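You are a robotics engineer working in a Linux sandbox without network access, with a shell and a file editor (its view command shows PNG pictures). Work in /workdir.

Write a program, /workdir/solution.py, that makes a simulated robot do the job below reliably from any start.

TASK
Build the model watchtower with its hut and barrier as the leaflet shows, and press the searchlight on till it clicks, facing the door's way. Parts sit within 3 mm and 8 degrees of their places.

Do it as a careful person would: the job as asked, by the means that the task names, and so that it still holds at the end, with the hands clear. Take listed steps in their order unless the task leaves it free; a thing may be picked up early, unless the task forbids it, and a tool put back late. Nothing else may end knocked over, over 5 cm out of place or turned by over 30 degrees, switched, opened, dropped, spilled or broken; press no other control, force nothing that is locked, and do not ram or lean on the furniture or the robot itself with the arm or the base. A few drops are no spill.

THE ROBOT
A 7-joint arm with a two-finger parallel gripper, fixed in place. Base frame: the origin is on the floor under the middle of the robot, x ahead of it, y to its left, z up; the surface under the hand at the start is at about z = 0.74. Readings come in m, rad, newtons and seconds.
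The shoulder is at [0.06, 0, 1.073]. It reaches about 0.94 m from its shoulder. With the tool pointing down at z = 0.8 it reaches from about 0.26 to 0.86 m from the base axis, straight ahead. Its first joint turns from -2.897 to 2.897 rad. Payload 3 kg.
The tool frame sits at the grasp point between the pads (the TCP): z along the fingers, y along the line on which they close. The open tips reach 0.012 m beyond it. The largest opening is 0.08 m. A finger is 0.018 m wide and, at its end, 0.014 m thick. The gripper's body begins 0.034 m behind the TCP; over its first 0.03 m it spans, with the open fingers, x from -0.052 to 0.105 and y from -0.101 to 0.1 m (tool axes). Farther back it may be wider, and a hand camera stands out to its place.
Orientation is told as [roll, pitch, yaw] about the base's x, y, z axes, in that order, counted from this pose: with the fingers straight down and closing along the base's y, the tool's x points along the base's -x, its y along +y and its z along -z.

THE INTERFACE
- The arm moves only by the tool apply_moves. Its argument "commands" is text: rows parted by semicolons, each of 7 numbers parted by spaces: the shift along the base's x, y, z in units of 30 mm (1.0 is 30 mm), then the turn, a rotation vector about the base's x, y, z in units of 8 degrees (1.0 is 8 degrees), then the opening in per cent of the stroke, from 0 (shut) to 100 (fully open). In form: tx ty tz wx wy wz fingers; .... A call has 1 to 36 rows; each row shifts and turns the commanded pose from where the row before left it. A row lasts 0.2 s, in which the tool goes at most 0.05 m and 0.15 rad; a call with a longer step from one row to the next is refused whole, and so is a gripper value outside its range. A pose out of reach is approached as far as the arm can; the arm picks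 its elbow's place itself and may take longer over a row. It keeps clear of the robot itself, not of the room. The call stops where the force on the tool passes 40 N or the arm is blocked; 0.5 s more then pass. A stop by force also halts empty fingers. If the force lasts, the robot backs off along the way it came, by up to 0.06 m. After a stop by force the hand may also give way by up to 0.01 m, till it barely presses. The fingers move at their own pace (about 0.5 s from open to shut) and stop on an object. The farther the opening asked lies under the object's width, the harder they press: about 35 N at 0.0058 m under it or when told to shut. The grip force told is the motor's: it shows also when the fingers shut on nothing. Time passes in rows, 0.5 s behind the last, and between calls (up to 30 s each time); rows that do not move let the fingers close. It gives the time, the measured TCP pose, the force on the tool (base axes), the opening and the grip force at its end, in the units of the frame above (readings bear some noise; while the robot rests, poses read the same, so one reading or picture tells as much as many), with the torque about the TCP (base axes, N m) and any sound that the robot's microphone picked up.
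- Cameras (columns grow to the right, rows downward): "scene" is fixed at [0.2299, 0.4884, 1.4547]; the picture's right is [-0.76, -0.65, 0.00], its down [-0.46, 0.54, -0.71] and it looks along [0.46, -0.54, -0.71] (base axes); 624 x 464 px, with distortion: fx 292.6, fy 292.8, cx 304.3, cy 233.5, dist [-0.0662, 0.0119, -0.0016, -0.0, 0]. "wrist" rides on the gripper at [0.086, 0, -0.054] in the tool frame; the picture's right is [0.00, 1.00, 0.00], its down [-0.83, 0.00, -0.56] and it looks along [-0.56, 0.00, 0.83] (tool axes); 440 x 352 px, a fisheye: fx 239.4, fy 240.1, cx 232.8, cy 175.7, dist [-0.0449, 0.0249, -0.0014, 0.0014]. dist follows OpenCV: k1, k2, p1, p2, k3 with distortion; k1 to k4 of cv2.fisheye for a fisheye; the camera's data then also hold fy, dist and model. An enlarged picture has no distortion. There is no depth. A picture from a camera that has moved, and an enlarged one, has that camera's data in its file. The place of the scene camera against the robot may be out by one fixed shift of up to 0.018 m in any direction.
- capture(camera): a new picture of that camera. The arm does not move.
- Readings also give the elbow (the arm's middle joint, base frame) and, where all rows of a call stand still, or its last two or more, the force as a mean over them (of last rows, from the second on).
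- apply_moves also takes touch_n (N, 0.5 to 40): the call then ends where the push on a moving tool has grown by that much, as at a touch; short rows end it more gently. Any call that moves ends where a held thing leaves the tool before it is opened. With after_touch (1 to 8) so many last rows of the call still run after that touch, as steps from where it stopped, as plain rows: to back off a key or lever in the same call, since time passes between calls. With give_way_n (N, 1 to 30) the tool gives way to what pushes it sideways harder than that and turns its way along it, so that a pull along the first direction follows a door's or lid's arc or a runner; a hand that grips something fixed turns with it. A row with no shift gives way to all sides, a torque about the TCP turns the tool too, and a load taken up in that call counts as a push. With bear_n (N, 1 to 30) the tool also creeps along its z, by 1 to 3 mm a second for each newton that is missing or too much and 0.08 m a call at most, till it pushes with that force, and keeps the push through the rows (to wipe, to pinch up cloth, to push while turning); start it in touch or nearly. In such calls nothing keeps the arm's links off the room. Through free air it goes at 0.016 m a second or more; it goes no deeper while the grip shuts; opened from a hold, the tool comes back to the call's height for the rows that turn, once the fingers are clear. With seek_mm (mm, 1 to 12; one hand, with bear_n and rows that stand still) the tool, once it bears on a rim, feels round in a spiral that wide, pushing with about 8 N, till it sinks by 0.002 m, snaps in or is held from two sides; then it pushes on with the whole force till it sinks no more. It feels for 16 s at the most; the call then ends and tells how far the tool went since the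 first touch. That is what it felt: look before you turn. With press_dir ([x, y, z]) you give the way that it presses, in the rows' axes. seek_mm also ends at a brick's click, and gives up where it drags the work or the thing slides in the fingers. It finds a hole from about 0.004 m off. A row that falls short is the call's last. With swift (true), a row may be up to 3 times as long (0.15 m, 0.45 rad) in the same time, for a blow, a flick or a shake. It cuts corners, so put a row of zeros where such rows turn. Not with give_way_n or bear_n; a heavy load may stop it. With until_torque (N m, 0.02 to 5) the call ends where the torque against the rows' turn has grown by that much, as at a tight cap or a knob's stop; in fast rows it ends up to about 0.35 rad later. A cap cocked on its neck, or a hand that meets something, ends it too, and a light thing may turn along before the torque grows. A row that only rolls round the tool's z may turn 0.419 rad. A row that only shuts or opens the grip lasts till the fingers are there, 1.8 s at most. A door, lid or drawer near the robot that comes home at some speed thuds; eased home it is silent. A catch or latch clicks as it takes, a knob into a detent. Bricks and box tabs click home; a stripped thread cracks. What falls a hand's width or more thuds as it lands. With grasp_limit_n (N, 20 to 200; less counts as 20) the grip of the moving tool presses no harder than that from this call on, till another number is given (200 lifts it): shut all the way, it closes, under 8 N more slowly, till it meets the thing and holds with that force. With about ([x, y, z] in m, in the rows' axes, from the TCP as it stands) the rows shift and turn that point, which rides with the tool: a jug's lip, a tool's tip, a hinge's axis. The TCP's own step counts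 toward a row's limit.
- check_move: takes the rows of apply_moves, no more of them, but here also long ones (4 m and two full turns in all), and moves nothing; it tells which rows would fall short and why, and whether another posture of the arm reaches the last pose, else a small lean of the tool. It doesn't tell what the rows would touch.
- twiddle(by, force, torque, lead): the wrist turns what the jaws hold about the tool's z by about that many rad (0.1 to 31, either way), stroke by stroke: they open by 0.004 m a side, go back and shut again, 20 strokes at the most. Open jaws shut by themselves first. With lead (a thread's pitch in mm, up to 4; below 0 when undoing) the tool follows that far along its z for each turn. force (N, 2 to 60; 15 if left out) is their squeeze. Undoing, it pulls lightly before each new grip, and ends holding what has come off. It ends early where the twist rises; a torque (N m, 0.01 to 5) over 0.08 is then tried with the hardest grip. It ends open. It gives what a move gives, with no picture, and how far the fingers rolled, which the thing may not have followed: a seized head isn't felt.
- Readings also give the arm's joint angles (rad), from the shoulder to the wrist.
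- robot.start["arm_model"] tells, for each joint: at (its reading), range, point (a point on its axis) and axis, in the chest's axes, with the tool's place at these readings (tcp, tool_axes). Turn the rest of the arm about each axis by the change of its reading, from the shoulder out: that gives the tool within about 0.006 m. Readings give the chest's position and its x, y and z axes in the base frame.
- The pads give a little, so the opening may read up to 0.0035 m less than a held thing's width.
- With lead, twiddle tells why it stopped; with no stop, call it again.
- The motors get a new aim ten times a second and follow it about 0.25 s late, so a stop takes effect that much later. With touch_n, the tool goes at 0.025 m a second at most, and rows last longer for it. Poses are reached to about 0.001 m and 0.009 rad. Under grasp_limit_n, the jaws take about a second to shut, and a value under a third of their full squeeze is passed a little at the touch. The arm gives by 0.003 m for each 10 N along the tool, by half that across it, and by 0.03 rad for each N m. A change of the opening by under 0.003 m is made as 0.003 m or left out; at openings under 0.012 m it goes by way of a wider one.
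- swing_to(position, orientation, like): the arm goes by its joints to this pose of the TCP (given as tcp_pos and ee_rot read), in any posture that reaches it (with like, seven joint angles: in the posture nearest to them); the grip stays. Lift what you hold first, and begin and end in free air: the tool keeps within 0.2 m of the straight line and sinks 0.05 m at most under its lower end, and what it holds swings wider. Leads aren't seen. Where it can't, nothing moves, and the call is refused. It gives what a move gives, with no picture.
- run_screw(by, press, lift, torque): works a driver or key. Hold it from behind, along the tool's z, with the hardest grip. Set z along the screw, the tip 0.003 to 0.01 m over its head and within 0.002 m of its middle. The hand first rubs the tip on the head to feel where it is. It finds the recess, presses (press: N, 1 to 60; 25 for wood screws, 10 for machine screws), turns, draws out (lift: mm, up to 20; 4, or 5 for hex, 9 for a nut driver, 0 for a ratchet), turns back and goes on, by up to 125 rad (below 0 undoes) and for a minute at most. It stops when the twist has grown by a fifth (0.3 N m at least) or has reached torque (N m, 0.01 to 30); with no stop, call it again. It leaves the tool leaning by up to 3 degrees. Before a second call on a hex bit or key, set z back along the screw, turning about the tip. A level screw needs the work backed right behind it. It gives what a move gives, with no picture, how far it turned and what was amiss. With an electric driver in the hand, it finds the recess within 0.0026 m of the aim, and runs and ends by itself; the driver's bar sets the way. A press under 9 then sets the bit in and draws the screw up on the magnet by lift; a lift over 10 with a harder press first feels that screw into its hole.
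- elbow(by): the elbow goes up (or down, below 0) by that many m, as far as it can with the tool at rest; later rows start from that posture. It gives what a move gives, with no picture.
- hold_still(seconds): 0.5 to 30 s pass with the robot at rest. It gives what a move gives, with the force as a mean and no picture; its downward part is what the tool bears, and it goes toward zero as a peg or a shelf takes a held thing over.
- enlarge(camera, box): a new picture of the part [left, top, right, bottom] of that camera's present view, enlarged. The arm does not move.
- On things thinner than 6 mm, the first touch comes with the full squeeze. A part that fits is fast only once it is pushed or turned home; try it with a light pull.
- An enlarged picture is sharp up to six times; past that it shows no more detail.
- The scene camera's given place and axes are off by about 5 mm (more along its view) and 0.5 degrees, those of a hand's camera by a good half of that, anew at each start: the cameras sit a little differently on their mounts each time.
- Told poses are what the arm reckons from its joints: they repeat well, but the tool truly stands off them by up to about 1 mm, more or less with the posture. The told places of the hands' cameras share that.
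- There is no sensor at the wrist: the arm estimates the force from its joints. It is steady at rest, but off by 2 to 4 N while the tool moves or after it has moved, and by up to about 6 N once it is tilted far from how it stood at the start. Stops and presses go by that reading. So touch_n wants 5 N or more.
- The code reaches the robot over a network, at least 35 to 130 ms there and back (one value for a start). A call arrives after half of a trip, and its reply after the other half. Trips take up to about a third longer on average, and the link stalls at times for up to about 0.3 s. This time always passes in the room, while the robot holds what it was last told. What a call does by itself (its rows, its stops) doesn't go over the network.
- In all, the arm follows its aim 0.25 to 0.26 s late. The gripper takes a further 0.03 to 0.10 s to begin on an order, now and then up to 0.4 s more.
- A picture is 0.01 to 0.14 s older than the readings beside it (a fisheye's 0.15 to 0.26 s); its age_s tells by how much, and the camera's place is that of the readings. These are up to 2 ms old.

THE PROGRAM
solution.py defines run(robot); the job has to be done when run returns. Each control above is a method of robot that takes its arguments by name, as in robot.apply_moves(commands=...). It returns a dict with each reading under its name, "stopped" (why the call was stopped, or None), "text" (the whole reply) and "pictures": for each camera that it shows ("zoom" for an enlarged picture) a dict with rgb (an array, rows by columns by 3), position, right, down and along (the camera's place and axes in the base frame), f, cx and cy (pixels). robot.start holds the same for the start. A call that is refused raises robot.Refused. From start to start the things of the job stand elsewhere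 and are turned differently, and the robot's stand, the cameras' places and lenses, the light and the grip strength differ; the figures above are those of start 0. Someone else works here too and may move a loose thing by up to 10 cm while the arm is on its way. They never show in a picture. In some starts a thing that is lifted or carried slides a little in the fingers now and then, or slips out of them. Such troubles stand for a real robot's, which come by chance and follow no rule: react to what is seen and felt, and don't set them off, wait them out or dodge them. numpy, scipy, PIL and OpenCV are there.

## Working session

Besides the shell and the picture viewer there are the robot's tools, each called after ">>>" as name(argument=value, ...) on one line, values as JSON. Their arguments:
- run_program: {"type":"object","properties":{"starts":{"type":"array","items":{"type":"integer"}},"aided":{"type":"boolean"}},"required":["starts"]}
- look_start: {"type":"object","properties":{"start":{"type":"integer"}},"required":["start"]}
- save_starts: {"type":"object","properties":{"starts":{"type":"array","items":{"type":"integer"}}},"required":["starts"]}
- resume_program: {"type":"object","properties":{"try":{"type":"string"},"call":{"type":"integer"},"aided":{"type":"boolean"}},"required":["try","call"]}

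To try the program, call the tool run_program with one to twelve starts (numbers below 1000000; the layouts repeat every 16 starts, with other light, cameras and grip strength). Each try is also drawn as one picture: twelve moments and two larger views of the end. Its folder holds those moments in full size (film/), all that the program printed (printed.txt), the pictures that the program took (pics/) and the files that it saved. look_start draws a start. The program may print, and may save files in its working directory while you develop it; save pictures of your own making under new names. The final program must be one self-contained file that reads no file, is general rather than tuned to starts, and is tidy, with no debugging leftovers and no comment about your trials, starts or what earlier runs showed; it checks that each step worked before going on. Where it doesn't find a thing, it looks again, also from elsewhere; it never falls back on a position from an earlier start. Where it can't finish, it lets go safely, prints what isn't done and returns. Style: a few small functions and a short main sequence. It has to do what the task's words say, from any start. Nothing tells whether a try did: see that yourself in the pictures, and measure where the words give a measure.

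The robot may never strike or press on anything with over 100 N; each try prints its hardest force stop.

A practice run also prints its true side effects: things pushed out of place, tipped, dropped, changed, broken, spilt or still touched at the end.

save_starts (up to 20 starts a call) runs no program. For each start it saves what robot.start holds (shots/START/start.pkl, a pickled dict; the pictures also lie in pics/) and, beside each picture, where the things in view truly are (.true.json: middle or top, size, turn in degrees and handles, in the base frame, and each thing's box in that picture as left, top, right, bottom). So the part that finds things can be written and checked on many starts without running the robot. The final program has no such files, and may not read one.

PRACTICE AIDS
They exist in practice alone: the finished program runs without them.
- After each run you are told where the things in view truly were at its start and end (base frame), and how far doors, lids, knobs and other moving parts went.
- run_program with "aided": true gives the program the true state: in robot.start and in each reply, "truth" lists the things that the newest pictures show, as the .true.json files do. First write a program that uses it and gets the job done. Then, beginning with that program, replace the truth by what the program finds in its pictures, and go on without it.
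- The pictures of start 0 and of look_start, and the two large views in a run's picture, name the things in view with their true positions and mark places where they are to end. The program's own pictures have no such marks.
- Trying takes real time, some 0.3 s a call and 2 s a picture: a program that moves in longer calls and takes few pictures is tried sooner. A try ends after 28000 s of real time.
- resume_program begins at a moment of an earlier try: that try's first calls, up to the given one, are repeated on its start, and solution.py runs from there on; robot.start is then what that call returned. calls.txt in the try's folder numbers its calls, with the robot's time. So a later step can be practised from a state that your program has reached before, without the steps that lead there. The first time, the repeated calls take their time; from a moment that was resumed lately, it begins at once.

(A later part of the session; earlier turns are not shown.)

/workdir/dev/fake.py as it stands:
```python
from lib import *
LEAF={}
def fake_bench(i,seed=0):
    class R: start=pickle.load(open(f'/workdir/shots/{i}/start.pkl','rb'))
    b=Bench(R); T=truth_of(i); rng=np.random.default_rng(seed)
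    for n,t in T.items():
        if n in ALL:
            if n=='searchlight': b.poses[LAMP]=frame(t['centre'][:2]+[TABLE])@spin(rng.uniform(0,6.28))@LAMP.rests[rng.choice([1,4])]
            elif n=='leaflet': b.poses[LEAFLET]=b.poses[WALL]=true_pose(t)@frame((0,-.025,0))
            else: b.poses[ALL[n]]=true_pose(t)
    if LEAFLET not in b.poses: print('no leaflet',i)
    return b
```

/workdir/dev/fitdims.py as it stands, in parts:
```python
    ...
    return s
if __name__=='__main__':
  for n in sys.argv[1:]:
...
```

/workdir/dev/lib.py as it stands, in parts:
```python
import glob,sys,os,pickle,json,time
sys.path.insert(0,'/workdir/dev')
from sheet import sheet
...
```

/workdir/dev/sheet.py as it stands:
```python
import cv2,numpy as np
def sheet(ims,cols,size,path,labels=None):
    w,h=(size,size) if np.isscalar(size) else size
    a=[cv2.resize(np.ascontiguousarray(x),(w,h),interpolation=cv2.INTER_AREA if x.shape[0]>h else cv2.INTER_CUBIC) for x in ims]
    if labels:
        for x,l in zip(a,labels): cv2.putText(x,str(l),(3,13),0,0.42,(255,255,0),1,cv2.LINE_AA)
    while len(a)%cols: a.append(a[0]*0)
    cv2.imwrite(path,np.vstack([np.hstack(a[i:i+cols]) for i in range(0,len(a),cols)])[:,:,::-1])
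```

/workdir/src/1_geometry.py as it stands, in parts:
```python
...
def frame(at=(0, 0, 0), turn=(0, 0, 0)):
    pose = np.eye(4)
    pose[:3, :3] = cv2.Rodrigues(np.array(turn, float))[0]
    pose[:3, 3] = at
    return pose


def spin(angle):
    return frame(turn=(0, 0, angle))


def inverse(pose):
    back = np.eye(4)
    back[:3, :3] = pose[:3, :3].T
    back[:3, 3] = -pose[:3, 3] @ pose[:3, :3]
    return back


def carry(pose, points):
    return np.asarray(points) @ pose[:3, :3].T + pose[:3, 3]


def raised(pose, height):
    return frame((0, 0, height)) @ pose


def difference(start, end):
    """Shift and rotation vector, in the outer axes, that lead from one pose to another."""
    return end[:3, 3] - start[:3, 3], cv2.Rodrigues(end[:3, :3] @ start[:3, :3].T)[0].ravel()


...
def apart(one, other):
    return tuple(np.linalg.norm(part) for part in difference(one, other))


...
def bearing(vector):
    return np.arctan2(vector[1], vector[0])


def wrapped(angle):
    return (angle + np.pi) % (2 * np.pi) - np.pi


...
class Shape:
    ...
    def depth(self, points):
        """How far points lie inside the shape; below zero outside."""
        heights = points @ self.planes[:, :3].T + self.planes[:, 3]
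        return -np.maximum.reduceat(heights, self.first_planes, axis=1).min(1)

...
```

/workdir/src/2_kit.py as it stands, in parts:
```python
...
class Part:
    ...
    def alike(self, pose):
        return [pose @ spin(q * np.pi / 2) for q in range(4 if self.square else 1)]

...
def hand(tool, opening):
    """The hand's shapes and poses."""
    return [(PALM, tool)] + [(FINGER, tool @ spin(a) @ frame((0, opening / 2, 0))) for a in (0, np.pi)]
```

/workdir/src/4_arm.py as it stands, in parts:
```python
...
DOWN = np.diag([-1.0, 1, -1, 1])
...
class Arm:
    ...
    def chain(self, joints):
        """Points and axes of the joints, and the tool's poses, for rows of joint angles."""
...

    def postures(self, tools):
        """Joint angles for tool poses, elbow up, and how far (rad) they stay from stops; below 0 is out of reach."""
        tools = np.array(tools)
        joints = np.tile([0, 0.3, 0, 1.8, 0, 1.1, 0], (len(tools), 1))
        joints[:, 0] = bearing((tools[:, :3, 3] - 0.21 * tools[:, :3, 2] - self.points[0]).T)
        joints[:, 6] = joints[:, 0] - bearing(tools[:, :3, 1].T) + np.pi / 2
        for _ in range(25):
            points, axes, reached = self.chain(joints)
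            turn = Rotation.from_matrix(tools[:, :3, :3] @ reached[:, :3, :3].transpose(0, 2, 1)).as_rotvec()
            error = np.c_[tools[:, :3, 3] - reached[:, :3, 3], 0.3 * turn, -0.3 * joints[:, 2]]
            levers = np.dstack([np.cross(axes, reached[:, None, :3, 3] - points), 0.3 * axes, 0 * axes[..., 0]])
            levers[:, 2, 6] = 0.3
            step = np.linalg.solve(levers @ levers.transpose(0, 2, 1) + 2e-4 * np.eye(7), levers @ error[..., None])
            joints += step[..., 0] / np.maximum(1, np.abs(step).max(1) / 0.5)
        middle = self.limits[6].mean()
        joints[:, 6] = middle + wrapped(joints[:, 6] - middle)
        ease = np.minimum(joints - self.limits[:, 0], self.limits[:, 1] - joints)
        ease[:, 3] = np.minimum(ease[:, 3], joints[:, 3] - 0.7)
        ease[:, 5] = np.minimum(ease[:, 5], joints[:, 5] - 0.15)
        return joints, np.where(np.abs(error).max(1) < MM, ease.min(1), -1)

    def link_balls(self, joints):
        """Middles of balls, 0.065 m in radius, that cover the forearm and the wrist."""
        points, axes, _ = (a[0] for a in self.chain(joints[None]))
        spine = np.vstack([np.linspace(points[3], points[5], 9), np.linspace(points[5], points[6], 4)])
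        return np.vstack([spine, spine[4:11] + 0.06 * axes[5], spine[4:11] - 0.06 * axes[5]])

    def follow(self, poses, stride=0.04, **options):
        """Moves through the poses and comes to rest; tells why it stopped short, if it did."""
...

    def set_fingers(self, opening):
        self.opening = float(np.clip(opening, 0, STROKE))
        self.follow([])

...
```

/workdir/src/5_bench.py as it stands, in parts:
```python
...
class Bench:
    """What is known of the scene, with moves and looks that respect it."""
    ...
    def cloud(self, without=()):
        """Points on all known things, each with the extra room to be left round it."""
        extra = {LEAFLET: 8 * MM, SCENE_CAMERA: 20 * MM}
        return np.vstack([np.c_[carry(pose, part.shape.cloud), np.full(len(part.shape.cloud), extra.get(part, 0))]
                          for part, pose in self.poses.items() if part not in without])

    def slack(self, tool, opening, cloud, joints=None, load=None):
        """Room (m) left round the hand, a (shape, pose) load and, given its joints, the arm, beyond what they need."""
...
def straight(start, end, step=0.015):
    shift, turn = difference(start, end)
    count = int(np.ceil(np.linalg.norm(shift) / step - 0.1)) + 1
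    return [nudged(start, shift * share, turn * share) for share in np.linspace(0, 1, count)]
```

```bash
cd /workdir && cat > src/6_plan.py <<'E'


# ---------------------------------------------------------------- choosing grasps

Grasps = collections.namedtuple("Grasps", "tools spans costs families")
Carry = collections.namedtuple("Carry", "grasp span goal taking leaving")
PAD = np.array([(x, 0, z) for x in np.linspace(-8, 8, 9) for z in np.linspace(-7, 11, 10)]) * MM
HAND_CORNERS = np.vstack([carry(pose, shape.corners) for shape, pose in hand(np.eye(4), 0.05)])
BACK = 0.06


def backed(tool, distance=BACK):
    return tool @ frame((0, 0, -distance))


@functools.cache
def grasps_of(part):
    """Tool poses in the part's axes whose pads sit well; those of a family differ only by a shift."""
    found, families = [], itertools.count()
    for axis, (low, high), rectangles in part.grips:
        faces = np.array(rectangles) * MM
        least, most = faces[..., 0].min(0), faces[..., 1].max(0)
        step = np.clip((most - least).min() / 12, 1.5 * MM, 3 * MM)
        places = np.array([(least[0] / 2 + most[0] / 2 + across * step, height) for across in range(-7, 8)
                           for height in np.arange(least[1] - 6 * MM, most[1] + 10 * MM, step)])
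        for sign, tilt in itertools.product((0, np.pi), np.arange(-180, 180, 10) * DEG):
            facing, family = spin((axis - 1) * np.pi / 2 + sign) @ frame(turn=(0, tilt, 0)) @ DOWN, next(families)
            pads = (places[:, None] + np.delete(carry(facing, PAD), axis, axis=1))[:, :, None]
            shares = ((pads >= faces[..., 0]) & (pads <= faces[..., 1])).all(3).any(2).mean(1)
            for place, share in zip(places, shares / shares.max()):
                if share > 0.3:
                    cost = 3 * (1 - share) ** 2 + 100 * abs(place[0]) + 15 * abs(place[1] - 0.7 * most[1])
                    tool = facing.copy()
                    tool[:3, 3] = np.insert(place, axis, (low + high) / 2 * MM)
                    found.append((tool, (high - low) * MM, cost, family))
    return Grasps(*map(np.array, zip(*sorted(found, key=lambda grasp: grasp[2]))))


class Site:
    """A pose of a part, and what it costs to take it or leave it there with each of the wanted grasps."""

    def __init__(self, bench, part, pose, others, wanted=True):
        self.bench, self.pose, self.grasps = bench, pose, grasps_of(part)
        self.cloud = np.vstack([others, np.pad(carry(pose, part.shape.cloud), ((0, 0), (0, 1)))])
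        self.tools = pose @ self.grasps.tools
        self.strain, self.joints = np.full(len(self.tools), np.inf), np.zeros((len(self.tools), 7))
        self.tried = {}
        ups = self.tools[:, 2]
        usable = wanted & ((ups[:, :3] @ HAND_CORNERS.T).min(1) + ups[:, 3] > TABLE + 1.6 * MM) & (ups[:, 2] < 0.01)
        if usable.any():
            _, firsts, family = np.unique(self.grasps.families[usable], return_index=True, return_inverse=True)
            tools = self.tools[usable][firsts]
            joints, ease = bench.arm.postures([near for tool in tools for near in (tool, backed(tool), raised(tool, 0.04))])
            ease = ease.reshape(-1, 3).min(1)
            strain = 1.5 * np.arccos(-tools[:, 2, 2].clip(-1, 1)) ** 2 + 8 * np.maximum(0, 0.25 - ease)
            self.strain[usable], self.joints[usable] = np.where(ease > 0.03, strain, np.inf)[family], joints[::3][family]

    def room(self, index, opening):
        """The least room at a grasp and on the ways to it and from it."""
        tool = self.tools[index]
        room = self.bench.slack(tool, opening, self.cloud, self.joints[index])
        for near in (backed(tool, BACK / 3), backed(tool, BACK * 2 / 3), backed(tool), raised(tool, 0.02)):
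            if room > 0:
                room = min(room, self.bench.slack(near, opening, self.cloud))
        return room

    def squeeze(self, index):
        """The cost of cramped room at a grasp, and the opening to use. Near grasps that must fail too are struck off."""
        if index not in self.tried:
            self.tried[index] = np.inf, 0
            for more, cost in ((6 * MM, 2), (10 * MM, 0.5), (16 * MM, 0)):
                opening = self.grasps.spans[index] + more
                room = self.room(index, opening)
                if room <= 0:
                    break
                self.tried[index] = min(self.tried[index], (cost + 2 * max(0, 1 - room / (6 * MM)), opening))
            if self.tried[index][0] == np.inf:
                near = np.linalg.norm(self.tools[:, :3, 3] - self.tools[index, :3, 3], axis=1) <= -room
                self.strain[near & (self.grasps.families == self.grasps.families[index])] = np.inf
        return self.tried[index]


def best_carry(source, targets, thrift=0.5):
    """A cheap grasp that serves both at the source and at one of the targets, or None."""
    costs = np.array([source.grasps.costs + source.strain + target.strain
                      + 0.1 * np.abs(source.joints - target.joints).max(1) for target in targets])
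    least, best = np.inf, None
    for number, index in zip(*np.unravel_index(np.argsort(costs, axis=None), costs.shape)):
        cost, target = costs[number, index], targets[number]
        if cost >= least - thrift:
            break
        if source.strain[index] + target.strain[index] < np.inf and cost + target.squeeze(index)[0] < least:
            (here, taking), (there, leaving) = source.squeeze(index), target.squeeze(index)
            if cost + here + there < least:
                least = cost + here + there
                best = Carry(source.grasps.tools[index], source.grasps.spans[index], target.pose, taking, leaving)
    return best,least
E
python - <<'E'
s=open('/workdir/src/4_arm.py').read()
s=s.replace('''        points, axes, _ = (a[0] for a in self.chain(joints[None]))
        spine = np.vstack([np.linspace(points[3], points[5], 9), np.linspace(points[5], points[6], 4)])
''','''        points, axes, tool = (a[0] for a in self.chain(joints[None]))
        spine = np.vstack([np.linspace(points[3], points[5], 9), np.linspace(points[5], carry(tool, (0, 0, -0.21)), 3)])
''').replace("spine[4:11] + 0.06 * axes[5], spine[4:11] - 0.06 * axes[5]","spine[4:10] + 0.06 * axes[5], spine[4:10] - 0.06 * axes[5]")
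s=s.replace("joints[:, 5] - 0.15)","joints[:, 5] + 0.15)")
open('/workdir/src/4_arm.py','w').write(s)
E
cat > dev/p1.py <<'E'
from fake import *
t=time.time(); print({p.name:len(grasps_of(p).spans) for p in STEPS},time.time()-t)
for i in map(int,sys.argv[1:]):
    b=fake_bench(i); out=[]; t=time.time()
    for p in STEPS:
        seat=b.poses[p.under]@p.seat
        if p in b.poses:
            o=b.cloud([p]); src=Site(b,p,b.poses[p],o); tg=[Site(b,p,q,o) for q in p.alike(seat)]
            plan,c=best_carry(src,tg)
            if plan: out.append('%s %.1f/%d'%(p.name.split()[0][:4],c,np.arccos(-plan.grasp[2,2].clip(-1,1))/DEG+.5))
            else: out.append('%s(src %d tgt %d)'%(p.name.upper(),best_carry(src,[src],99)[0] is not None,any(best_carry(x,[x],99)[0] for x in tg)))
        b.poses[p]=seat
    B=b.poses[BASE]; print(i,'r%.2f rel%d'%(np.hypot(*B[:2,3]),wrapped(bearing(B[:,0])-bearing(B[:,3]))/DEG),' '.join(out),'%.0fs'%(time.time()-t),flush=True)
E
sed -i "s/    if LEAFLET not in b.poses: print('no leaflet',i)//" dev/fake.py
export OMP_NUM_THREADS=1 OPENBLAS_NUM_THREADS=1; timeout 550 python dev/p1.py 0 1 2 3 4 5 6 7 > tmp/r1.txt & timeout 550 python dev/p1.py 8 9 10 11 12 13 14 15 > tmp/r2.txt; wait; cat tmp/r1.txt tmp/r2.txt
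```

```text
{'sentry hut': 32232, 'door storey': 40728, 'pointed roof': 30240, 'slit storey': 30788, 'door stair': 28601, 'window storey': 35732, 'striped barrier': 29780, 'tower ledge': 33480, 'lookout cabin': 30424, 'railed roof': 32520, 'searchlight': 26840} 5.1386682987213135
0 r0.73 rel-113 sent 0.3/0 door 1.4/10 poin 1.0/0 SLIT STOREY(src 0 tgt 1) door 5.8/20 wind 0.1/0 stri 2.2/30 towe 0.2/0 LOOKOUT CABIN(src 0 tgt 1) rail 0.4/0 SEARCHLIGHT(src 1 tgt 1) 7s
1 r0.64 rel117 SENTRY HUT(src 0 tgt 1) door 0.3/0 poin 0.7/0 slit 0.1/0 door 3.7/20 wind 0.1/0 stri 2.3/30 towe 0.2/0 look 0.1/0 rail 0.5/0 sear 4.0/60 6s
2 r0.70 rel-97 sent 0.3/10 door 1.2/20 poin 0.6/0 slit 0.2/10 door 5.2/20 wind 0.1/0 stri 2.4/30 towe 0.2/0 look 0.1/0 RAILED ROOF(src 0 tgt 1) sear 4.9/60 5s
3 r0.66 rel-102 sent 0.1/0 door 0.1/0 poin 0.7/0 slit 0.1/0 DOOR STAIR(src 1 tgt 1) wind 0.2/10 stri 2.3/30 towe 0.2/0 look 0.1/0 rail 0.4/0 sear 3.6/60 5s
4 r0.65 rel-105 sent 0.7/20 door 0.3/0 poin 0.7/0 slit 0.0/0 door 5.4/30 wind 0.1/0 stri 5.3/10 TOWER LEDGE(src 0 tgt 1) look 0.1/0 rail 0.6/10 SEARCHLIGHT(src 1 tgt 1) 6s
5 r0.63 rel-40 sent 1.2/30 door 0.1/0 poin 0.6/0 slit 0.1/0 door 3.9/20 wind 0.1/0 stri 2.3/30 towe 0.6/10 look 0.1/0 rail 0.4/0 sear 3.7/60 9s
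6 r0.69 rel64 sent 0.1/0 door 0.2/0 poin 0.7/0 slit 0.1/0 DOOR STAIR(src 0 tgt 1) wind 0.1/0 stri 3.0/20 towe 0.2/0 LOOKOUT CABIN(src 0 tgt 1) rail 0.4/0 sear 3.6/50 5s
7 r0.52 rel-46 sent 0.5/0 door 0.4/10 poin 0.7/0 slit 0.2/0 door 3.8/20 wind 0.1/0 stri 2.3/30 towe 0.2/0 look 0.1/0 rail 0.4/0 SEARCHLIGHT(src 1 tgt 1) 6s
{'sentry hut': 32232, 'door storey': 40728, 'pointed roof': 30240, 'slit storey': 30788, 'door stair': 28601, 'window storey': 35732, 'striped barrier': 29780, 'tower ledge': 33480, 'lookout cabin': 30424, 'railed roof': 32520, 'searchlight': 26840} 5.08890438079834
8 r0.64 rel-17 sent 0.1/0 door 0.8/20 poin 0.8/0 slit 0.1/0 DOOR STAIR(src 1 tgt 1) wind 0.1/0 stri 2.3/30 towe 0.2/0 look 0.2/10 RAILED ROOF(src 0 tgt 1) sear 3.8/60 7s
9 r0.54 rel172 sent 0.7/20 door 0.3/10 poin 0.7/0 slit 0.0/0 DOOR STAIR(src 0 tgt 1) wind 0.1/0 stri 2.4/30 towe 0.2/0 look 0.1/0 rail 1.4/20 sear 3.7/50 9s
10 r0.64 rel-22 sent 0.4/10 door 0.1/0 poin 2.8/20 slit 0.0/0 DOOR STAIR(src 1 tgt 1) wind 0.1/0 stri 5.0/10 towe 0.7/10 look 0.2/10 rail 0.4/0 sear 3.7/60 6s
11 r0.75 rel-104 sent 0.1/0 door 0.1/0 poin 0.7/0 slit 0.1/0 door 7.1/40 wind 0.1/0 stri 2.3/30 towe 0.2/0 look 2.6/40 rail 0.4/0 SEARCHLIGHT(src 1 tgt 1) 9s
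12 r0.58 rel-90 sent 0.2/0 door 0.2/10 poin 0.6/0 slit 0.2/10 DOOR STAIR(src 1 tgt 0) wind 0.1/0 stri 5.8/10 towe 0.9/10 look 0.2/10 rail 0.4/0 sear 3.6/60 5s
13 r0.71 rel-105 sent 0.1/0 door 0.0/0 poin 2.6/10 slit 0.1/0 door 3.7/20 wind 0.1/0 stri 2.4/30 towe 0.2/0 look 0.7/20 RAILED ROOF(src 0 tgt 1) SEARCHLIGHT(src 1 tgt 1) 6s
14 r0.71 rel12 sent 0.1/0 door 0.2/0 poin 0.7/0 slit 0.2/10 DOOR STAIR(src 1 tgt 1) wind 0.1/0 stri 4.4/10 towe 0.2/0 look 0.1/0 rail 0.4/0 sear 3.8/60 4s
15 r0.75 rel-122 sent 0.3/0 door 0.2/0 poin 0.7/0 slit 0.5/20 DOOR STAIR(src 0 tgt 1) wind 0.1/0 stri 4.3/10 towe 0.2/0 look 0.1/0 rail 0.4/0 SEARCHLIGHT(src 1 tgt 1) 4s
```

```bash
cd /workdir && cat > dev/p3.py <<'E'
from fake import *
np.set_printoptions(suppress=True,linewidth=200,precision=2)
def upto(i,part):
    b=fake_bench(i)
    for p in STEPS[:STEPS.index(part)]: b.poses[p]=b.poses[p.under]@p.seat
    return b
def why(b,p,pose,n=6):
    s=Site(b,p,pose,b.cloud([p])); G=s.grasps; best={}
    for f in np.unique(G.families[s.strain<np.inf]):
      for i in np.flatnonzero((G.families==f)&(s.strain<np.inf))[::3]:
        tool=s.tools[i]; r=[]
        for sh,q in hand(tool,G.spans[i]+6*MM):
            near=s.cloud[np.linalg.norm(s.cloud[:,:3]-tool[:3,3],axis=1)<(.25 if sh is PALM else .08)]
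            r.append(min((-sh.depth(carry(inverse(q),near[:,:3]))-near[:,3]).min(),carry(q,sh.corners)[:,2].min()-TABLE)-(4*MM if sh is PALM else 1.5*MM))
        r.append((cdist(b.arm.link_balls(s.joints[i]),s.cloud[:,:3])-s.cloud[:,3]).min()-.075)
        if f not in best or min(r)>min(best[f][0]): best[f]=(r,G.tools[i][:3,3],s.joints[i],s.room(i,G.spans[i]+6*MM))
        if min(r)<-.025: break
    for f in sorted(best,key=lambda f:-min(best[f][0]))[:n]: print(f//72,f//36%2,f%36*10-180,(np.array(best[f][0])/MM).round(1),(best[f][1]/MM).round(1),best[f][2],round(best[f][3]/MM,1))
if __name__=='__main__':
    b=upto(12,STAIR); why(b,STAIR,b.poses[BASE]@STAIR.seat)
    q=b.poses[BASE]@STAIR.seat
    for t in range(10,70,10):
        print(t,*b.arm.postures([q@frame((0,-.007,.016))@spin(-np.pi/2)@frame(turn=(0,t*DEG,0))@DOWN]))
    b=upto(1,HUT); q=b.poses[HUT]
    for k in range(4):
      for t in (-50,-40,-30,30,40,50):
        tool=q@frame((0,0,.03))@spin(k*np.pi/2)@frame(turn=(0,t*DEG,0))@DOWN
        j,e=b.arm.postures([tool,backed(tool),raised(tool,.04)])
        if e.max()>-1: print(k,t,j[0],e)
E
python dev/p3.py
```

```text
0 0 10 [-5.5  1.5  1.5 57.1] [ 0.  -7.  16.5] [ 0.55  0.49 -0.    2.39 -0.17  0.09 -2.87] -5.5
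1 1 50 [-5.7 -6.  -6.4 66.2] [-7.5 -4.  -4.5] [ 0.8   0.67 -0.    2.03 -0.95  1.08 -0.48] -6.4
1 1 70 [-2.  -0.  -6.4 36.1] [-6.  -4.  13.5] [ 0.9   0.81 -0.    1.88 -1.03  1.44 -0.41] -6.4
1 1 60 [-6.6 -0.6 -6.1 53.8] [ 0.  -4.  13.5] [ 0.85  0.74 -0.    1.95 -0.99  1.26 -0.43] -6.6
1 1 40 [-9.1 -6.7 -8.1 58.7] [-10.5  -4.    1.5] [ 0.74  0.61  0.    2.1  -0.9   0.91 -0.54] -9.1
0 1 -10 [-10.2  -8.   -8.2  57.1] [ 0.  -4.   4.5] [ 0.55  0.49 -0.    2.39 -0.2   0.09  0.29] -10.2
10 [[ 0.55  0.47 -0.    2.42 -0.19  0.08 -2.86]] [0.23]
20 [[ 0.66  0.5  -0.    2.49  0.35 -0.2  -3.29]] [-0.05]
30 [[ 0.64  0.57 -0.    2.54  0.2  -0.49 -3.15]] [-0.34]
40 [[ 0.64  0.67  0.    2.55  0.17 -0.77 -3.12]] [-0.62]
50 [[ 0.65  0.79 -0.    2.52  0.17 -1.04 -3.1 ]] [-0.89]
60 [[ 0.65  0.92  0.    2.46  0.18 -1.28 -3.09]] [-1.13]
1 30 [-0.09  1.41  0.    0.71  0.31  0.54 -3.7 ] [-1.   -0.12 -1.  ]
1 40 [-0.09  1.59  0.    0.45  0.48  0.48 -3.83] [-0.25 -0.03 -0.26]
1 50 [-0.06  1.52 -0.    0.61  0.96  0.28  2.01] [-0.09  0.38  0.1 ]
3 -50 [-0.06  1.52 -0.    0.61  0.96  0.28 -1.13] [-0.09  0.38  0.1 ]
3 -40 [-0.09  1.59  0.    0.45  0.48  0.48 -0.69] [-0.25  0.43  0.07]
3 -30 [-0.09  1.41  0.    0.71  0.31  0.54 -0.56] [-1.    0.29 -1.  ]
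```

```bash
cd /workdir && cat > solution.py <<'E'
import sys; sys.path.insert(0,'/workdir/dev')
from lib import *
np.set_printoptions(suppress=True,linewidth=200,precision=2)
def run(robot):
    b=Bench(robot); a=b.arm
    def rows(poses):
        out=[]
        for s,e in zip([a.aim,*poses],poses):
            sh,t=difference(s,e); out.append(' '.join('%.4f'%v for v in (*(sh/.03),*(t/(8*DEG)),100)))
        return ';'.join(out)
    home=frame((.45,0,.95))@DOWN
    a.follow([home])
    for r,t in ((.86,0),(.87,0),(.94,40),(.95,40),(.96,40),(.96,50),(.97,50)):
        g=frame((r,0,.78))@frame(turn=(0,-t*DEG,0))@DOWN
        print(r,t,*a.postures([g]),robot.check_move(commands=rows([backed(g,.1),g]))['text'][:230].replace('\n',' | '))
    for side in (0,10,25,50):
        for cam in (0,180):
          for t in (0,15,25,35,45):
            g=frame((.5,0,.87))@spin(side*DEG)@frame(turn=(0,-t*DEG,0))@spin(cam*DEG*.999)@DOWN
            if t==0: a.follow([home]); a.follow(straight(a.aim,home@spin(-cam*DEG*.5),1)[1:]); s=a.follow([g])
            else: s=a.follow([g])
            if t>15: print(side,cam,t,s,a.joints,*a.postures([g]),np.array(apart(g,a.tool))/[MM,DEG])
          a.follow([raised(frame(g[:3,3])@spin(side*DEG)@spin(cam*DEG*.999)@DOWN,.08)]); a.follow([home@spin(-cam*DEG*.5)])
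E
```

```text
(no output)
```

>>> run_program(starts=[13], aided=true)

```text
start 13: the program ran to its end; ended at 129 s after 80 calls; force stops 0; side effects: none; picture: runs/009_start13/film.png
truly, at the start (base frame, m): tower base middle [0.397, 0.583, 0.755], turned -50.0 degrees; door storey middle [0.305, 0.722, 0.77], turned -27.0 degrees; slit storey middle [0.22, 0.569, 0.763], turned 84.0 degrees; window storey middle [0.54, 0.41, 0.766], turned -42.0 degrees; tower ledge middle [0.551, 0.533, 0.751], turned 58.0 degrees; lookout cabin middle [0.224, 0.796, 0.762], turned 124.0 degrees; railed roof middle [0.428, 0.741, 0.752], turned -108.0 degrees; door stair middle [0.16, 0.653, 0.749], turned -82.0 degrees; sentry hut middle [0.375, 0.433, 0.764], turned -78.0 degrees; pointed roof middle [0.482, 0.675, 0.751], turned 13.0 degrees; striped barrier middle [0.344, 0.345, 0.752], turned 158.0 degrees; searchlight middle [0.588, 0.467, 0.75], turned -175.0 degrees
truly, at the end (base frame, m): tower base middle [0.397, 0.583, 0.755], turned -50.0 degrees; door storey middle [0.305, 0.722, 0.77], turned -27.0 degrees; slit storey middle [0.22, 0.569, 0.763], turned 84.0 degrees; window storey middle [0.54, 0.41, 0.766], turned -42.0 degrees; tower ledge middle [0.551, 0.533, 0.751], turned 58.0 degrees; lookout cabin middle [0.224, 0.796, 0.762], turned 124.0 degrees; railed roof middle [0.428, 0.741, 0.752], turned -108.0 degrees; door stair middle [0.16, 0.653, 0.749], turned -82.0 degrees; sentry hut middle [0.375, 0.433, 0.764], turned -78.0 degrees; pointed roof middle [0.482, 0.675, 0.751], turned 13.0 degrees; striped barrier middle [0.344, 0.345, 0.752], turned 158.0 degrees; searchlight middle [0.588, 0.467, 0.75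], turned -175.0 degrees
.14]] [-0.08] [0.22 0.28]
0 180 35 None [-0.02  0.19  0.02  2.88  0.01 -0.54 -3.15] [[ 0.    0.2  -0.    2.88  0.   -0.55 -3.14]] [-0.4] [0.41 0.23]
0 180 45 fell short [-0.02  0.2   0.02  2.88  0.01 -0.57 -3.15] [[ 0.    0.34 -0.    2.89  0.   -0.87 -3.14]] [-0.72] [1.39 9.08]
10 0 25 None [-1.02  0.23  1.16  2.76  0.84 -0.24 -0.96] [[-0.22  0.13  0.    2.77 -0.8  -0.23  0.43]] [-0.08] [0.14 0.24]
10 0 35 None [-1.18  0.5   1.24  2.84  0.57 -0.58 -0.89] [[-0.15  0.2  -0.    2.86 -0.36 -0.54  0.05]] [-0.39] [1.43 0.03]
10 0 45 fell short [-1.1   0.41  1.11  2.87  0.33 -0.57 -0.65] [[-0.14  0.34  0.    2.88 -0.3  -0.86 -0.03]] [-0.71] [1.21 8.8 ]
10 180 25 fell short [-2.76  0.    2.76  2.69  0.26  0.36  2.08] [[-0.21  0.13  0.    2.77 -0.79 -0.23 -2.72]] [-0.08] [15.31 41.21]
10 180 35 None [-2.3  -0.14  2.42  2.54  2.43  0.16  0.72] [[-0.14  0.2   0.    2.86 -0.36 -0.54 -3.09]] [-0.39] [0.93 0.11]
10 180 45 None [-2.17 -0.12  2.21  2.62  2.7   0.37  0.39] [[-0.14  0.34 -0.    2.88 -0.29 -0.86 -3.17]] [-0.71] [0.52 0.11]
25 0 25 None [-1.5  -0.99  1.64  2.66  1.85  1.   -1.66] [[ 0.14  0.09  0.    2.63  1.51  0.12 -1.78]] [0.27] [0.57 0.39]
25 0 35 None [-1.5  -0.97  1.65  2.72  2.09  1.03 -1.82] [[ 0.08  0.08 -0.    2.59  2.06  0.23 -2.37]] [0.38] [0.3  0.17]
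25 0 45 None [-1.52 -0.94  1.67  2.77  2.31  1.1  -1.99] [[-0.01  0.06  0.    2.64  2.3   0.42 -2.67]] [0.4] [0.73 0.19]
25 180 25 None [-1.48 -1.31  1.63  2.68  1.95  1.28  1.58] [[0.14 0.09 0.   2.63 1.52 0.12 1.36]] [0.27] [0.51 0.22]
25 180 35 None [-1.47 -1.28  1.66  2.75  2.18  1.28  1.45] [[ 0.08  0.08 -0.    2.59  2.07  0.23  0.77]] [0.38] [0.58 0.21]
25 180 45 None [-1.47 -1.24  1.7   2.8   2.4   1.31  1.34] [[-0.01  0.06 -0.    2.64  2.31  0.42  0.47]] [0.4] [0.77 0.36]
50 0 25 None [-1.63 -0.83  1.63  2.61  1.66  1.09 -2.08] [[ 0.02  0.06 -0.    2.64  1.17  0.35 -1.95]] [0.4] [0.58 0.3 ]
50 0 35 None [-1.69 -0.75  1.64  2.64  1.79  1.14 -2.24] [[-0.04  0.07 -0.    2.63  1.49  0.47 -2.29]] [0.41] [0.5  0.22]
50 0 45 None [-1.78 -0.68  1.67  2.67  1.9   1.23 -2.39] [[-0.12  0.08 -0.    2.63  1.67  0.64 -2.52]] [0.4] [0.51 0.21]
50 180 25 None [-1.61 -1.21  1.59  2.62  1.81  1.43  1.11] [[ 0.03  0.06 -0.    2.64  1.17  0.35  1.2 ]] [0.4] [0.75 0.2 ]
50 180 35 None [-1.66 -1.13  1.61  2.66  1.94  1.47  0.99] [[-0.03  0.06  0.    2.63  1.49  0.47  0.86]] [0.41] [0.64 0.2 ]
50 180 45 None [-1.74 -1.07  1.64  2.69  2.05  1.56  0.87] [[-0.12  0.08 -0.    2.64  1.67  0.64  0.63]] [0.4] [0.36 0.21]
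```

```bash
cd /workdir && head -16 runs/009_start13/printed.txt | cut -c1-330
```

```text
0.86 0 [[-0.    1.35  0.    0.63  0.    1.17 -0.  ]] [-0.07] every row is in reach
0.87 0 [[-0.    1.38  0.    0.57  0.    1.19  0.  ]] [-1.] would fall short: row 2 (row 2: the arm is stretched; short by 0.06 m and 0.0 rad; no clear posture reaches the last pose from here; it does with the tool turned by [0.0, -0.524, 0.0] rad about the base axes)
0.94 40 [[-0.    1.38  0.    0.86  0.    0.21 -0.  ]] [0.16] every row is in reach
0.95 40 [[-0.    1.47  0.    0.68  0.    0.3  -0.  ]] [-0.02] every row is in reach
0.96 40 [[-0.    1.63  0.    0.38  0.    0.43 -0.  ]] [-1.] would fall short: row 2 (row 2: the arm is stretched; short by 0.007 m and 0.0 rad; no clear posture reaches the last pose from here)
0.96 50 [[-0.    1.64  0.    0.47  0.    0.17 -0.  ]] [-1.] every row is in reach
0.97 50 [[-0.    1.67 -0.    0.4   0.    0.2  -0.  ]] [-1.] would fall short: row 2 (row 2: the arm is stretched; short by 0.012 m and 0.0 rad; no clear posture reaches the last pose from here)
0 0 25 None [-0.13  0.1   0.17  2.83  0.14 -0.23 -0.11] [[-0.    0.1   0.    2.84 -0.   -0.23  0.  ]] [-0.08] [0.3 0.2]
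0 0 35 None [-0.17  0.19  0.19  2.88  0.08 -0.54 -0.08] [[-0.    0.2  -0.    2.88 -0.   -0.55  0.  ]] [-0.4] [0.61 0.23]
0 0 45 fell short [-0.    0.2   0.01  2.89  0.01 -0.57 -0.01] [[-0.    0.34  0.    2.89 -0.   -0.87  0.  ]] [-0.72] [1.6  8.96]
0 180 25 None [ 0.01  0.1   0.01  2.84  0.05 -0.23 -3.17] [[ 0.    0.1  -0.    2.84  0.01 -0.23 -3.14]] [-0.08] [0.22 0.28]
0 180 35 None [-0.02  0.19  0.02  2.88  0.01 -0.54 -3.15] [[ 0.    0.2  -0.    2.88  0.   -0.55 -3.14]] [-0.4] [0.41 0.23]
0 180 45 fell short [-0.02  0.2   0.02  2.88  0.01 -0.57 -3.15] [[ 0.    0.34 -0.    2.89  0.   -0.87 -3.14]] [-0.72] [1.39 9.08]
10 0 25 None [-1.02  0.23  1.16  2.76  0.84 -0.24 -0.96] [[-0.22  0.13  0.    2.77 -0.8  -0.23  0.43]] [-0.08] [0.14 0.24]
10 0 35 None [-1.18  0.5   1.24  2.84  0.57 -0.58 -0.89] [[-0.15  0.2  -0.    2.86 -0.36 -0.54  0.05]] [-0.39] [1.43 0.03]
10 0 45 fell short [-1.1   0.41  1.11  2.87  0.33 -0.57 -0.65] [[-0.14  0.34  0.    2.88 -0.3  -0.86 -0.03]] [-0.71] [1.21 8.8 ]
```

```bash
cd /workdir && python - <<'E'
s=open('/workdir/src/4_arm.py').read()
a=s.index('    def postures'); b=s.index('    def link_balls')
s=s[:a]+'''    def solve(self, tools, seeds):
        """Joint angles near the seeds, with the elbow leaning as in them, that reach the tool poses.

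        Also tells how far (rad) they stay from stops and stretched-out postures; below 0 is out of reach.
        """
        tools = np.array(tools)
        joints = np.array(np.broadcast_to(seeds, (len(tools), 7)))
        lean = self.chain(joints)[1][:, 3, 2]
        for _ in range(25):
            points, axes, reached = self.chain(joints)
            turn = Rotation.from_matrix(tools[:, :3, :3] @ reached[:, :3, :3].transpose(0, 2, 1)).as_rotvec()
            error = np.c_[tools[:, :3, 3] - reached[:, :3, 3], 0.3 * turn, 0.2 * (lean - axes[:, 3, 2])]
            leaning = np.cross(axes, axes[:, 3:4])[..., 2:] * (np.arange(7) < 3)[:, None]
            levers = np.dstack([np.cross(axes, reached[:, None, :3, 3] - points), 0.3 * axes, 0.2 * leaning])
            step = np.linalg.solve(levers @ levers.transpose(0, 2, 1) + 1e-4 * np.eye(7), levers @ error[..., None])
            joints += step[..., 0] / np.maximum(1, np.abs(step).max(1) / 0.5)
            if np.abs(step).max() < 1e-3:
                break
        return joints, np.where(np.abs(error[:, :6]).max(1) < MM, self.ease(joints), -1)

    def ease(self, joints):
        ease = np.minimum(joints - self.limits[:, 0], self.limits[:, 1] - joints).min(1)
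        return np.minimum(ease, np.minimum(joints[:, 3] - 0.55, joints[:, 5] - 0.15))

    def postures(self, tools):
        """Joint angles and ease for tool poses; the elbow is up, and leans aside only where that helps."""
        tools = np.array(tools)
        best, most = np.zeros((len(tools), 7)), np.full(len(tools), -np.inf)
        for twist in (0, 0.7, -0.7, 1.2, -1.2):
            hard = np.flatnonzero(most < 0.2)
            if len(hard):
                seeds = np.tile([0, 0.3 + abs(twist) / 2, twist, 1.9, 0, 1.1, 0], (len(hard), 1))
                wrists = tools[hard, :3, 3] - 0.21 * tools[hard, :3, 2] - self.points[0]
                seeds[:, 0] = bearing(wrists.T) - bearing(self.chain(seeds)[0][0, 5] - self.points[0])
                points, axes, reached = self.chain(seeds)
                seeds[:, 6] = bearing(reached[:, :3, 1].T) - bearing(tools[hard, :3, 1].T)
                joints, ease = self.solve(tools[hard], seeds)
                joints = wrapped(joints - self.limits.mean(1)) + self.limits.mean(1)
                ease = np.where(ease == -1, -1, self.ease(joints))
                better = ease > most[hard] + 0.05
                best[hard[better]], most[hard[better]] = joints[better], ease[better]
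        return best, most

'''+s[b:]
s=s.replace('''    def set_fingers''','''    def swing(self, pose, joints):
        """Goes to a pose by the joints, ending in that posture."""
        turned = Rotation.from_matrix((pose @ DOWN)[:3, :3]).as_euler("xyz")
        self.state = self.robot.swing_to(position=pose[:3, 3].tolist(), orientation=turned.tolist(), like=joints.tolist())
        self.aim = self.tool if self.state["stopped"] else pose
        return self.state["stopped"]

    def set_fingers''')
open('/workdir/src/4_arm.py','w').write(s)
E
cat > solution.py <<'E'
import sys; sys.path.insert(0,'/workdir/dev')
from lib import *
np.set_printoptions(suppress=True,linewidth=200,precision=2)
def run(robot):
    b=Bench(robot); a=b.arm
    for r,side,t,cam in ((.5,0,0,0),(.45,0,30,180),(.5,10,35,180),(.6,0,0,225),(.6,50,30,180),(.8,-40,20,90),(.45,10,25,0),(.7,0,0,0)):
        g=frame((r,0,.9))@spin(side*DEG)@frame(turn=(0,-t*DEG,0))@spin(cam*DEG)@DOWN
        q,e=a.postures([g]); t0=a.state['time']
        try: s=a.swing(g,q[0])
        except robot.Refused as x: print('REF',r,side,t,cam,q,str(x)[:200]); continue
        print(r,side,t,cam,s,'%.1fs'%(a.state['time']-t0),q[0],e,a.joints-q[0],np.array(apart(g,a.tool))/[MM,DEG])
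        s=a.follow([backed(g,-.06)]); print('   ',s,a.joints-a.solve([a.tool],q[0])[0][0],np.array(apart(backed(g,-.06),a.tool))/[MM,DEG])
        s=a.follow([g]); print('   ',s,a.joints-q[0])
    print(a.state['text'][:300])
E
```

```text
(no output)
```

>>> run_program(starts=[13], aided=true)

```text
start 13: the program ran to its end; ended at 49 s after 22 calls; force stops 0; side effects: none; picture: runs/010_start13/film.png
truly, at the start (base frame, m): tower base middle [0.397, 0.583, 0.755], turned -50.0 degrees; door storey middle [0.305, 0.722, 0.77], turned -27.0 degrees; slit storey middle [0.22, 0.569, 0.763], turned 84.0 degrees; window storey middle [0.54, 0.41, 0.766], turned -42.0 degrees; tower ledge middle [0.551, 0.533, 0.751], turned 58.0 degrees; lookout cabin middle [0.224, 0.796, 0.762], turned 124.0 degrees; railed roof middle [0.428, 0.741, 0.752], turned -108.0 degrees; door stair middle [0.16, 0.653, 0.749], turned -82.0 degrees; sentry hut middle [0.375, 0.433, 0.764], turned -78.0 degrees; pointed roof middle [0.482, 0.675, 0.751], turned 13.0 degrees; striped barrier middle [0.344, 0.345, 0.752], turned 158.0 degrees; searchlight middle [0.588, 0.467, 0.75], turned -175.0 degrees
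truly, at the end (base frame, m): tower base middle [0.397, 0.583, 0.755], turned -50.0 degrees; door storey middle [0.305, 0.722, 0.77], turned -27.0 degrees; slit storey middle [0.22, 0.569, 0.763], turned 84.0 degrees; window storey middle [0.54, 0.41, 0.766], turned -42.0 degrees; tower ledge middle [0.551, 0.533, 0.751], turned 58.0 degrees; lookout cabin middle [0.224, 0.796, 0.762], turned 124.0 degrees; railed roof middle [0.428, 0.741, 0.752], turned -108.0 degrees; door stair middle [0.16, 0.653, 0.749], turned -82.0 degrees; sentry hut middle [0.375, 0.433, 0.764], turned -78.0 degrees; pointed roof middle [0.482, 0.675, 0.751], turned 13.0 degrees; striped barrier middle [0.344, 0.345, 0.752], turned 158.0 degrees; searchlight middle [0.588, 0.467, 0.75], turned -175.0 degrees
0.5 0 0 0 None 1.8s [-0.   -0.01 -0.    2.6   0.    0.56 -0.  ] [0.41] [ 0.04 -0.   -0.04 -0.   -0.    0.   -0.  ] [0.42 0.  ]
    None [ 0.04  0.   -0.04  0.    0.02  0.   -0.01] [0.1 0. ]
    None [ 0.04 -0.   -0.04  0.   -0.   -0.    0.  ]
REF 0.45 0 30 180 [[-1.98  0.82  1.63  2.84 -1.92  0.59 -1.87]] it found no way there; nothing moved
0.5 10 35 180 None 4.1s [ 1.73  0.4  -1.55  2.66  2.06  0.36  1.3 ] [0.21] [-0.   -0.02 -0.   -0.    0.01 -0.01 -0.01] [0.46 0.29]
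    None [ 0.14  0.13 -0.12  0.03 -0.04  0.11  0.13] [0.41 0.19]
    None [-0.01 -0.05  0.01 -0.01  0.01 -0.04 -0.05]
0.6 0 0 225 None 7.2s [-1.27  0.85  1.34  2.18 -1.02  1.03 -3.26] [0.38] [ 0.01 -0.03 -0.01  0.    0.02 -0.02 -0.01] [0.22 0.35]
    None [ 0.01 -0.02 -0.02  0.    0.02 -0.02 -0.01] [0.71 0.24]
    None [ 0.01 -0.03 -0.01  0.    0.02 -0.02 -0.01]
0.6 50 30 180 None 7.0s [-0.02  0.2   0.    2.37  1.07  0.46  1.3 ] [0.31] [ 0.01 -0.   -0.01 -0.   -0.    0.    0.  ] [0.28 0.14]
    None [-0.05  0.    0.05  0.   -0.02 -0.01  0.01] [0.54 0.14]
    None [ 0.01 -0.   -0.01 -0.   -0.01  0.    0.  ]
0.8 -40 20 90 None 3.3s [ 0.03  0.67 -0.    1.62 -0.4   0.63 -0.55] [0.48] [ 0.01  0.   -0.01  0.    0.01 -0.01 -0.01] [0.57 0.14]
    None [ 0.02 -0.   -0.02  0.    0.03 -0.01 -0.01] [0.88 0.17]
    None [ 0.01 -0.   -0.01  0.    0.01 -0.01 -0.01]
0.45 10 25 0 None 4.1s [ 2.07  0.41 -1.82  2.81  1.65  0.34 -1.43] [0.19] [-0.02  0.06  0.03  0.    0.01  0.05  0.01] [0.57 0.14]
    None [ 0.08  0.09 -0.07  0.01 -0.01  0.08  0.06] [0.64 0.14]
    None [-0.    0.01  0.    0.   -0.    0.01  0.01]
0.7 0 0 0 None 4.2s [-0.    0.48 -0.    1.86  0.    0.8  -0.  ] [0.65] [ 0. -0.  0.  0. -0. -0.  0.] [0.73 0.17]
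    None [ 0. -0. -0. -0. -0.  0.  0.] [0.42 0.  ]
    None [ 0. -0. -0. -0. -0.  0.  0.]
time: 48.9
tcp_pos: [0.7, -0.0001, 0.9003]
ee_rot: [0.0, 0.0, 0.0]
contact_force: [-1.5, 0.0, -1.5]
torque: [-0.09, -0.22, -0.11]
gripper_width: 0.08
gripper_force: 0.0
joint angles: [0.0, 0.478, -0.002, 1.862, 0.0, 0.801, 0.0]
elbow: [0.279, -0.0001, 1.3151]
joints allow a turn about the tool's z o
```

```bash
cd /workdir && cat runs/010_start13/printed.txt | cut -c1-250 | head -12
```

```text
0.5 0 0 0 None 1.8s [-0.   -0.01 -0.    2.6   0.    0.56 -0.  ] [0.41] [ 0.04 -0.   -0.04 -0.   -0.    0.   -0.  ] [0.42 0.  ]
    None [ 0.04  0.   -0.04  0.    0.02  0.   -0.01] [0.1 0. ]
    None [ 0.04 -0.   -0.04  0.   -0.   -0.    0.  ]
REF 0.45 0 30 180 [[-1.98  0.82  1.63  2.84 -1.92  0.59 -1.87]] it found no way there; nothing moved
0.5 10 35 180 None 4.1s [ 1.73  0.4  -1.55  2.66  2.06  0.36  1.3 ] [0.21] [-0.   -0.02 -0.   -0.    0.01 -0.01 -0.01] [0.46 0.29]
    None [ 0.14  0.13 -0.12  0.03 -0.04  0.11  0.13] [0.41 0.19]
    None [-0.01 -0.05  0.01 -0.01  0.01 -0.04 -0.05]
0.6 0 0 225 None 7.2s [-1.27  0.85  1.34  2.18 -1.02  1.03 -3.26] [0.38] [ 0.01 -0.03 -0.01  0.    0.02 -0.02 -0.01] [0.22 0.35]
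    None [ 0.01 -0.02 -0.02  0.    0.02 -0.02 -0.01] [0.71 0.24]
    None [ 0.01 -0.03 -0.01  0.    0.02 -0.02 -0.01]
0.6 50 30 180 None 7.0s [-0.02  0.2   0.    2.37  1.07  0.46  1.3 ] [0.31] [ 0.01 -0.   -0.01 -0.   -0.    0.    0.  ] [0.28 0.14]
    None [-0.05  0.    0.05  0.   -0.02 -0.01  0.01] [0.54 0.14]
```

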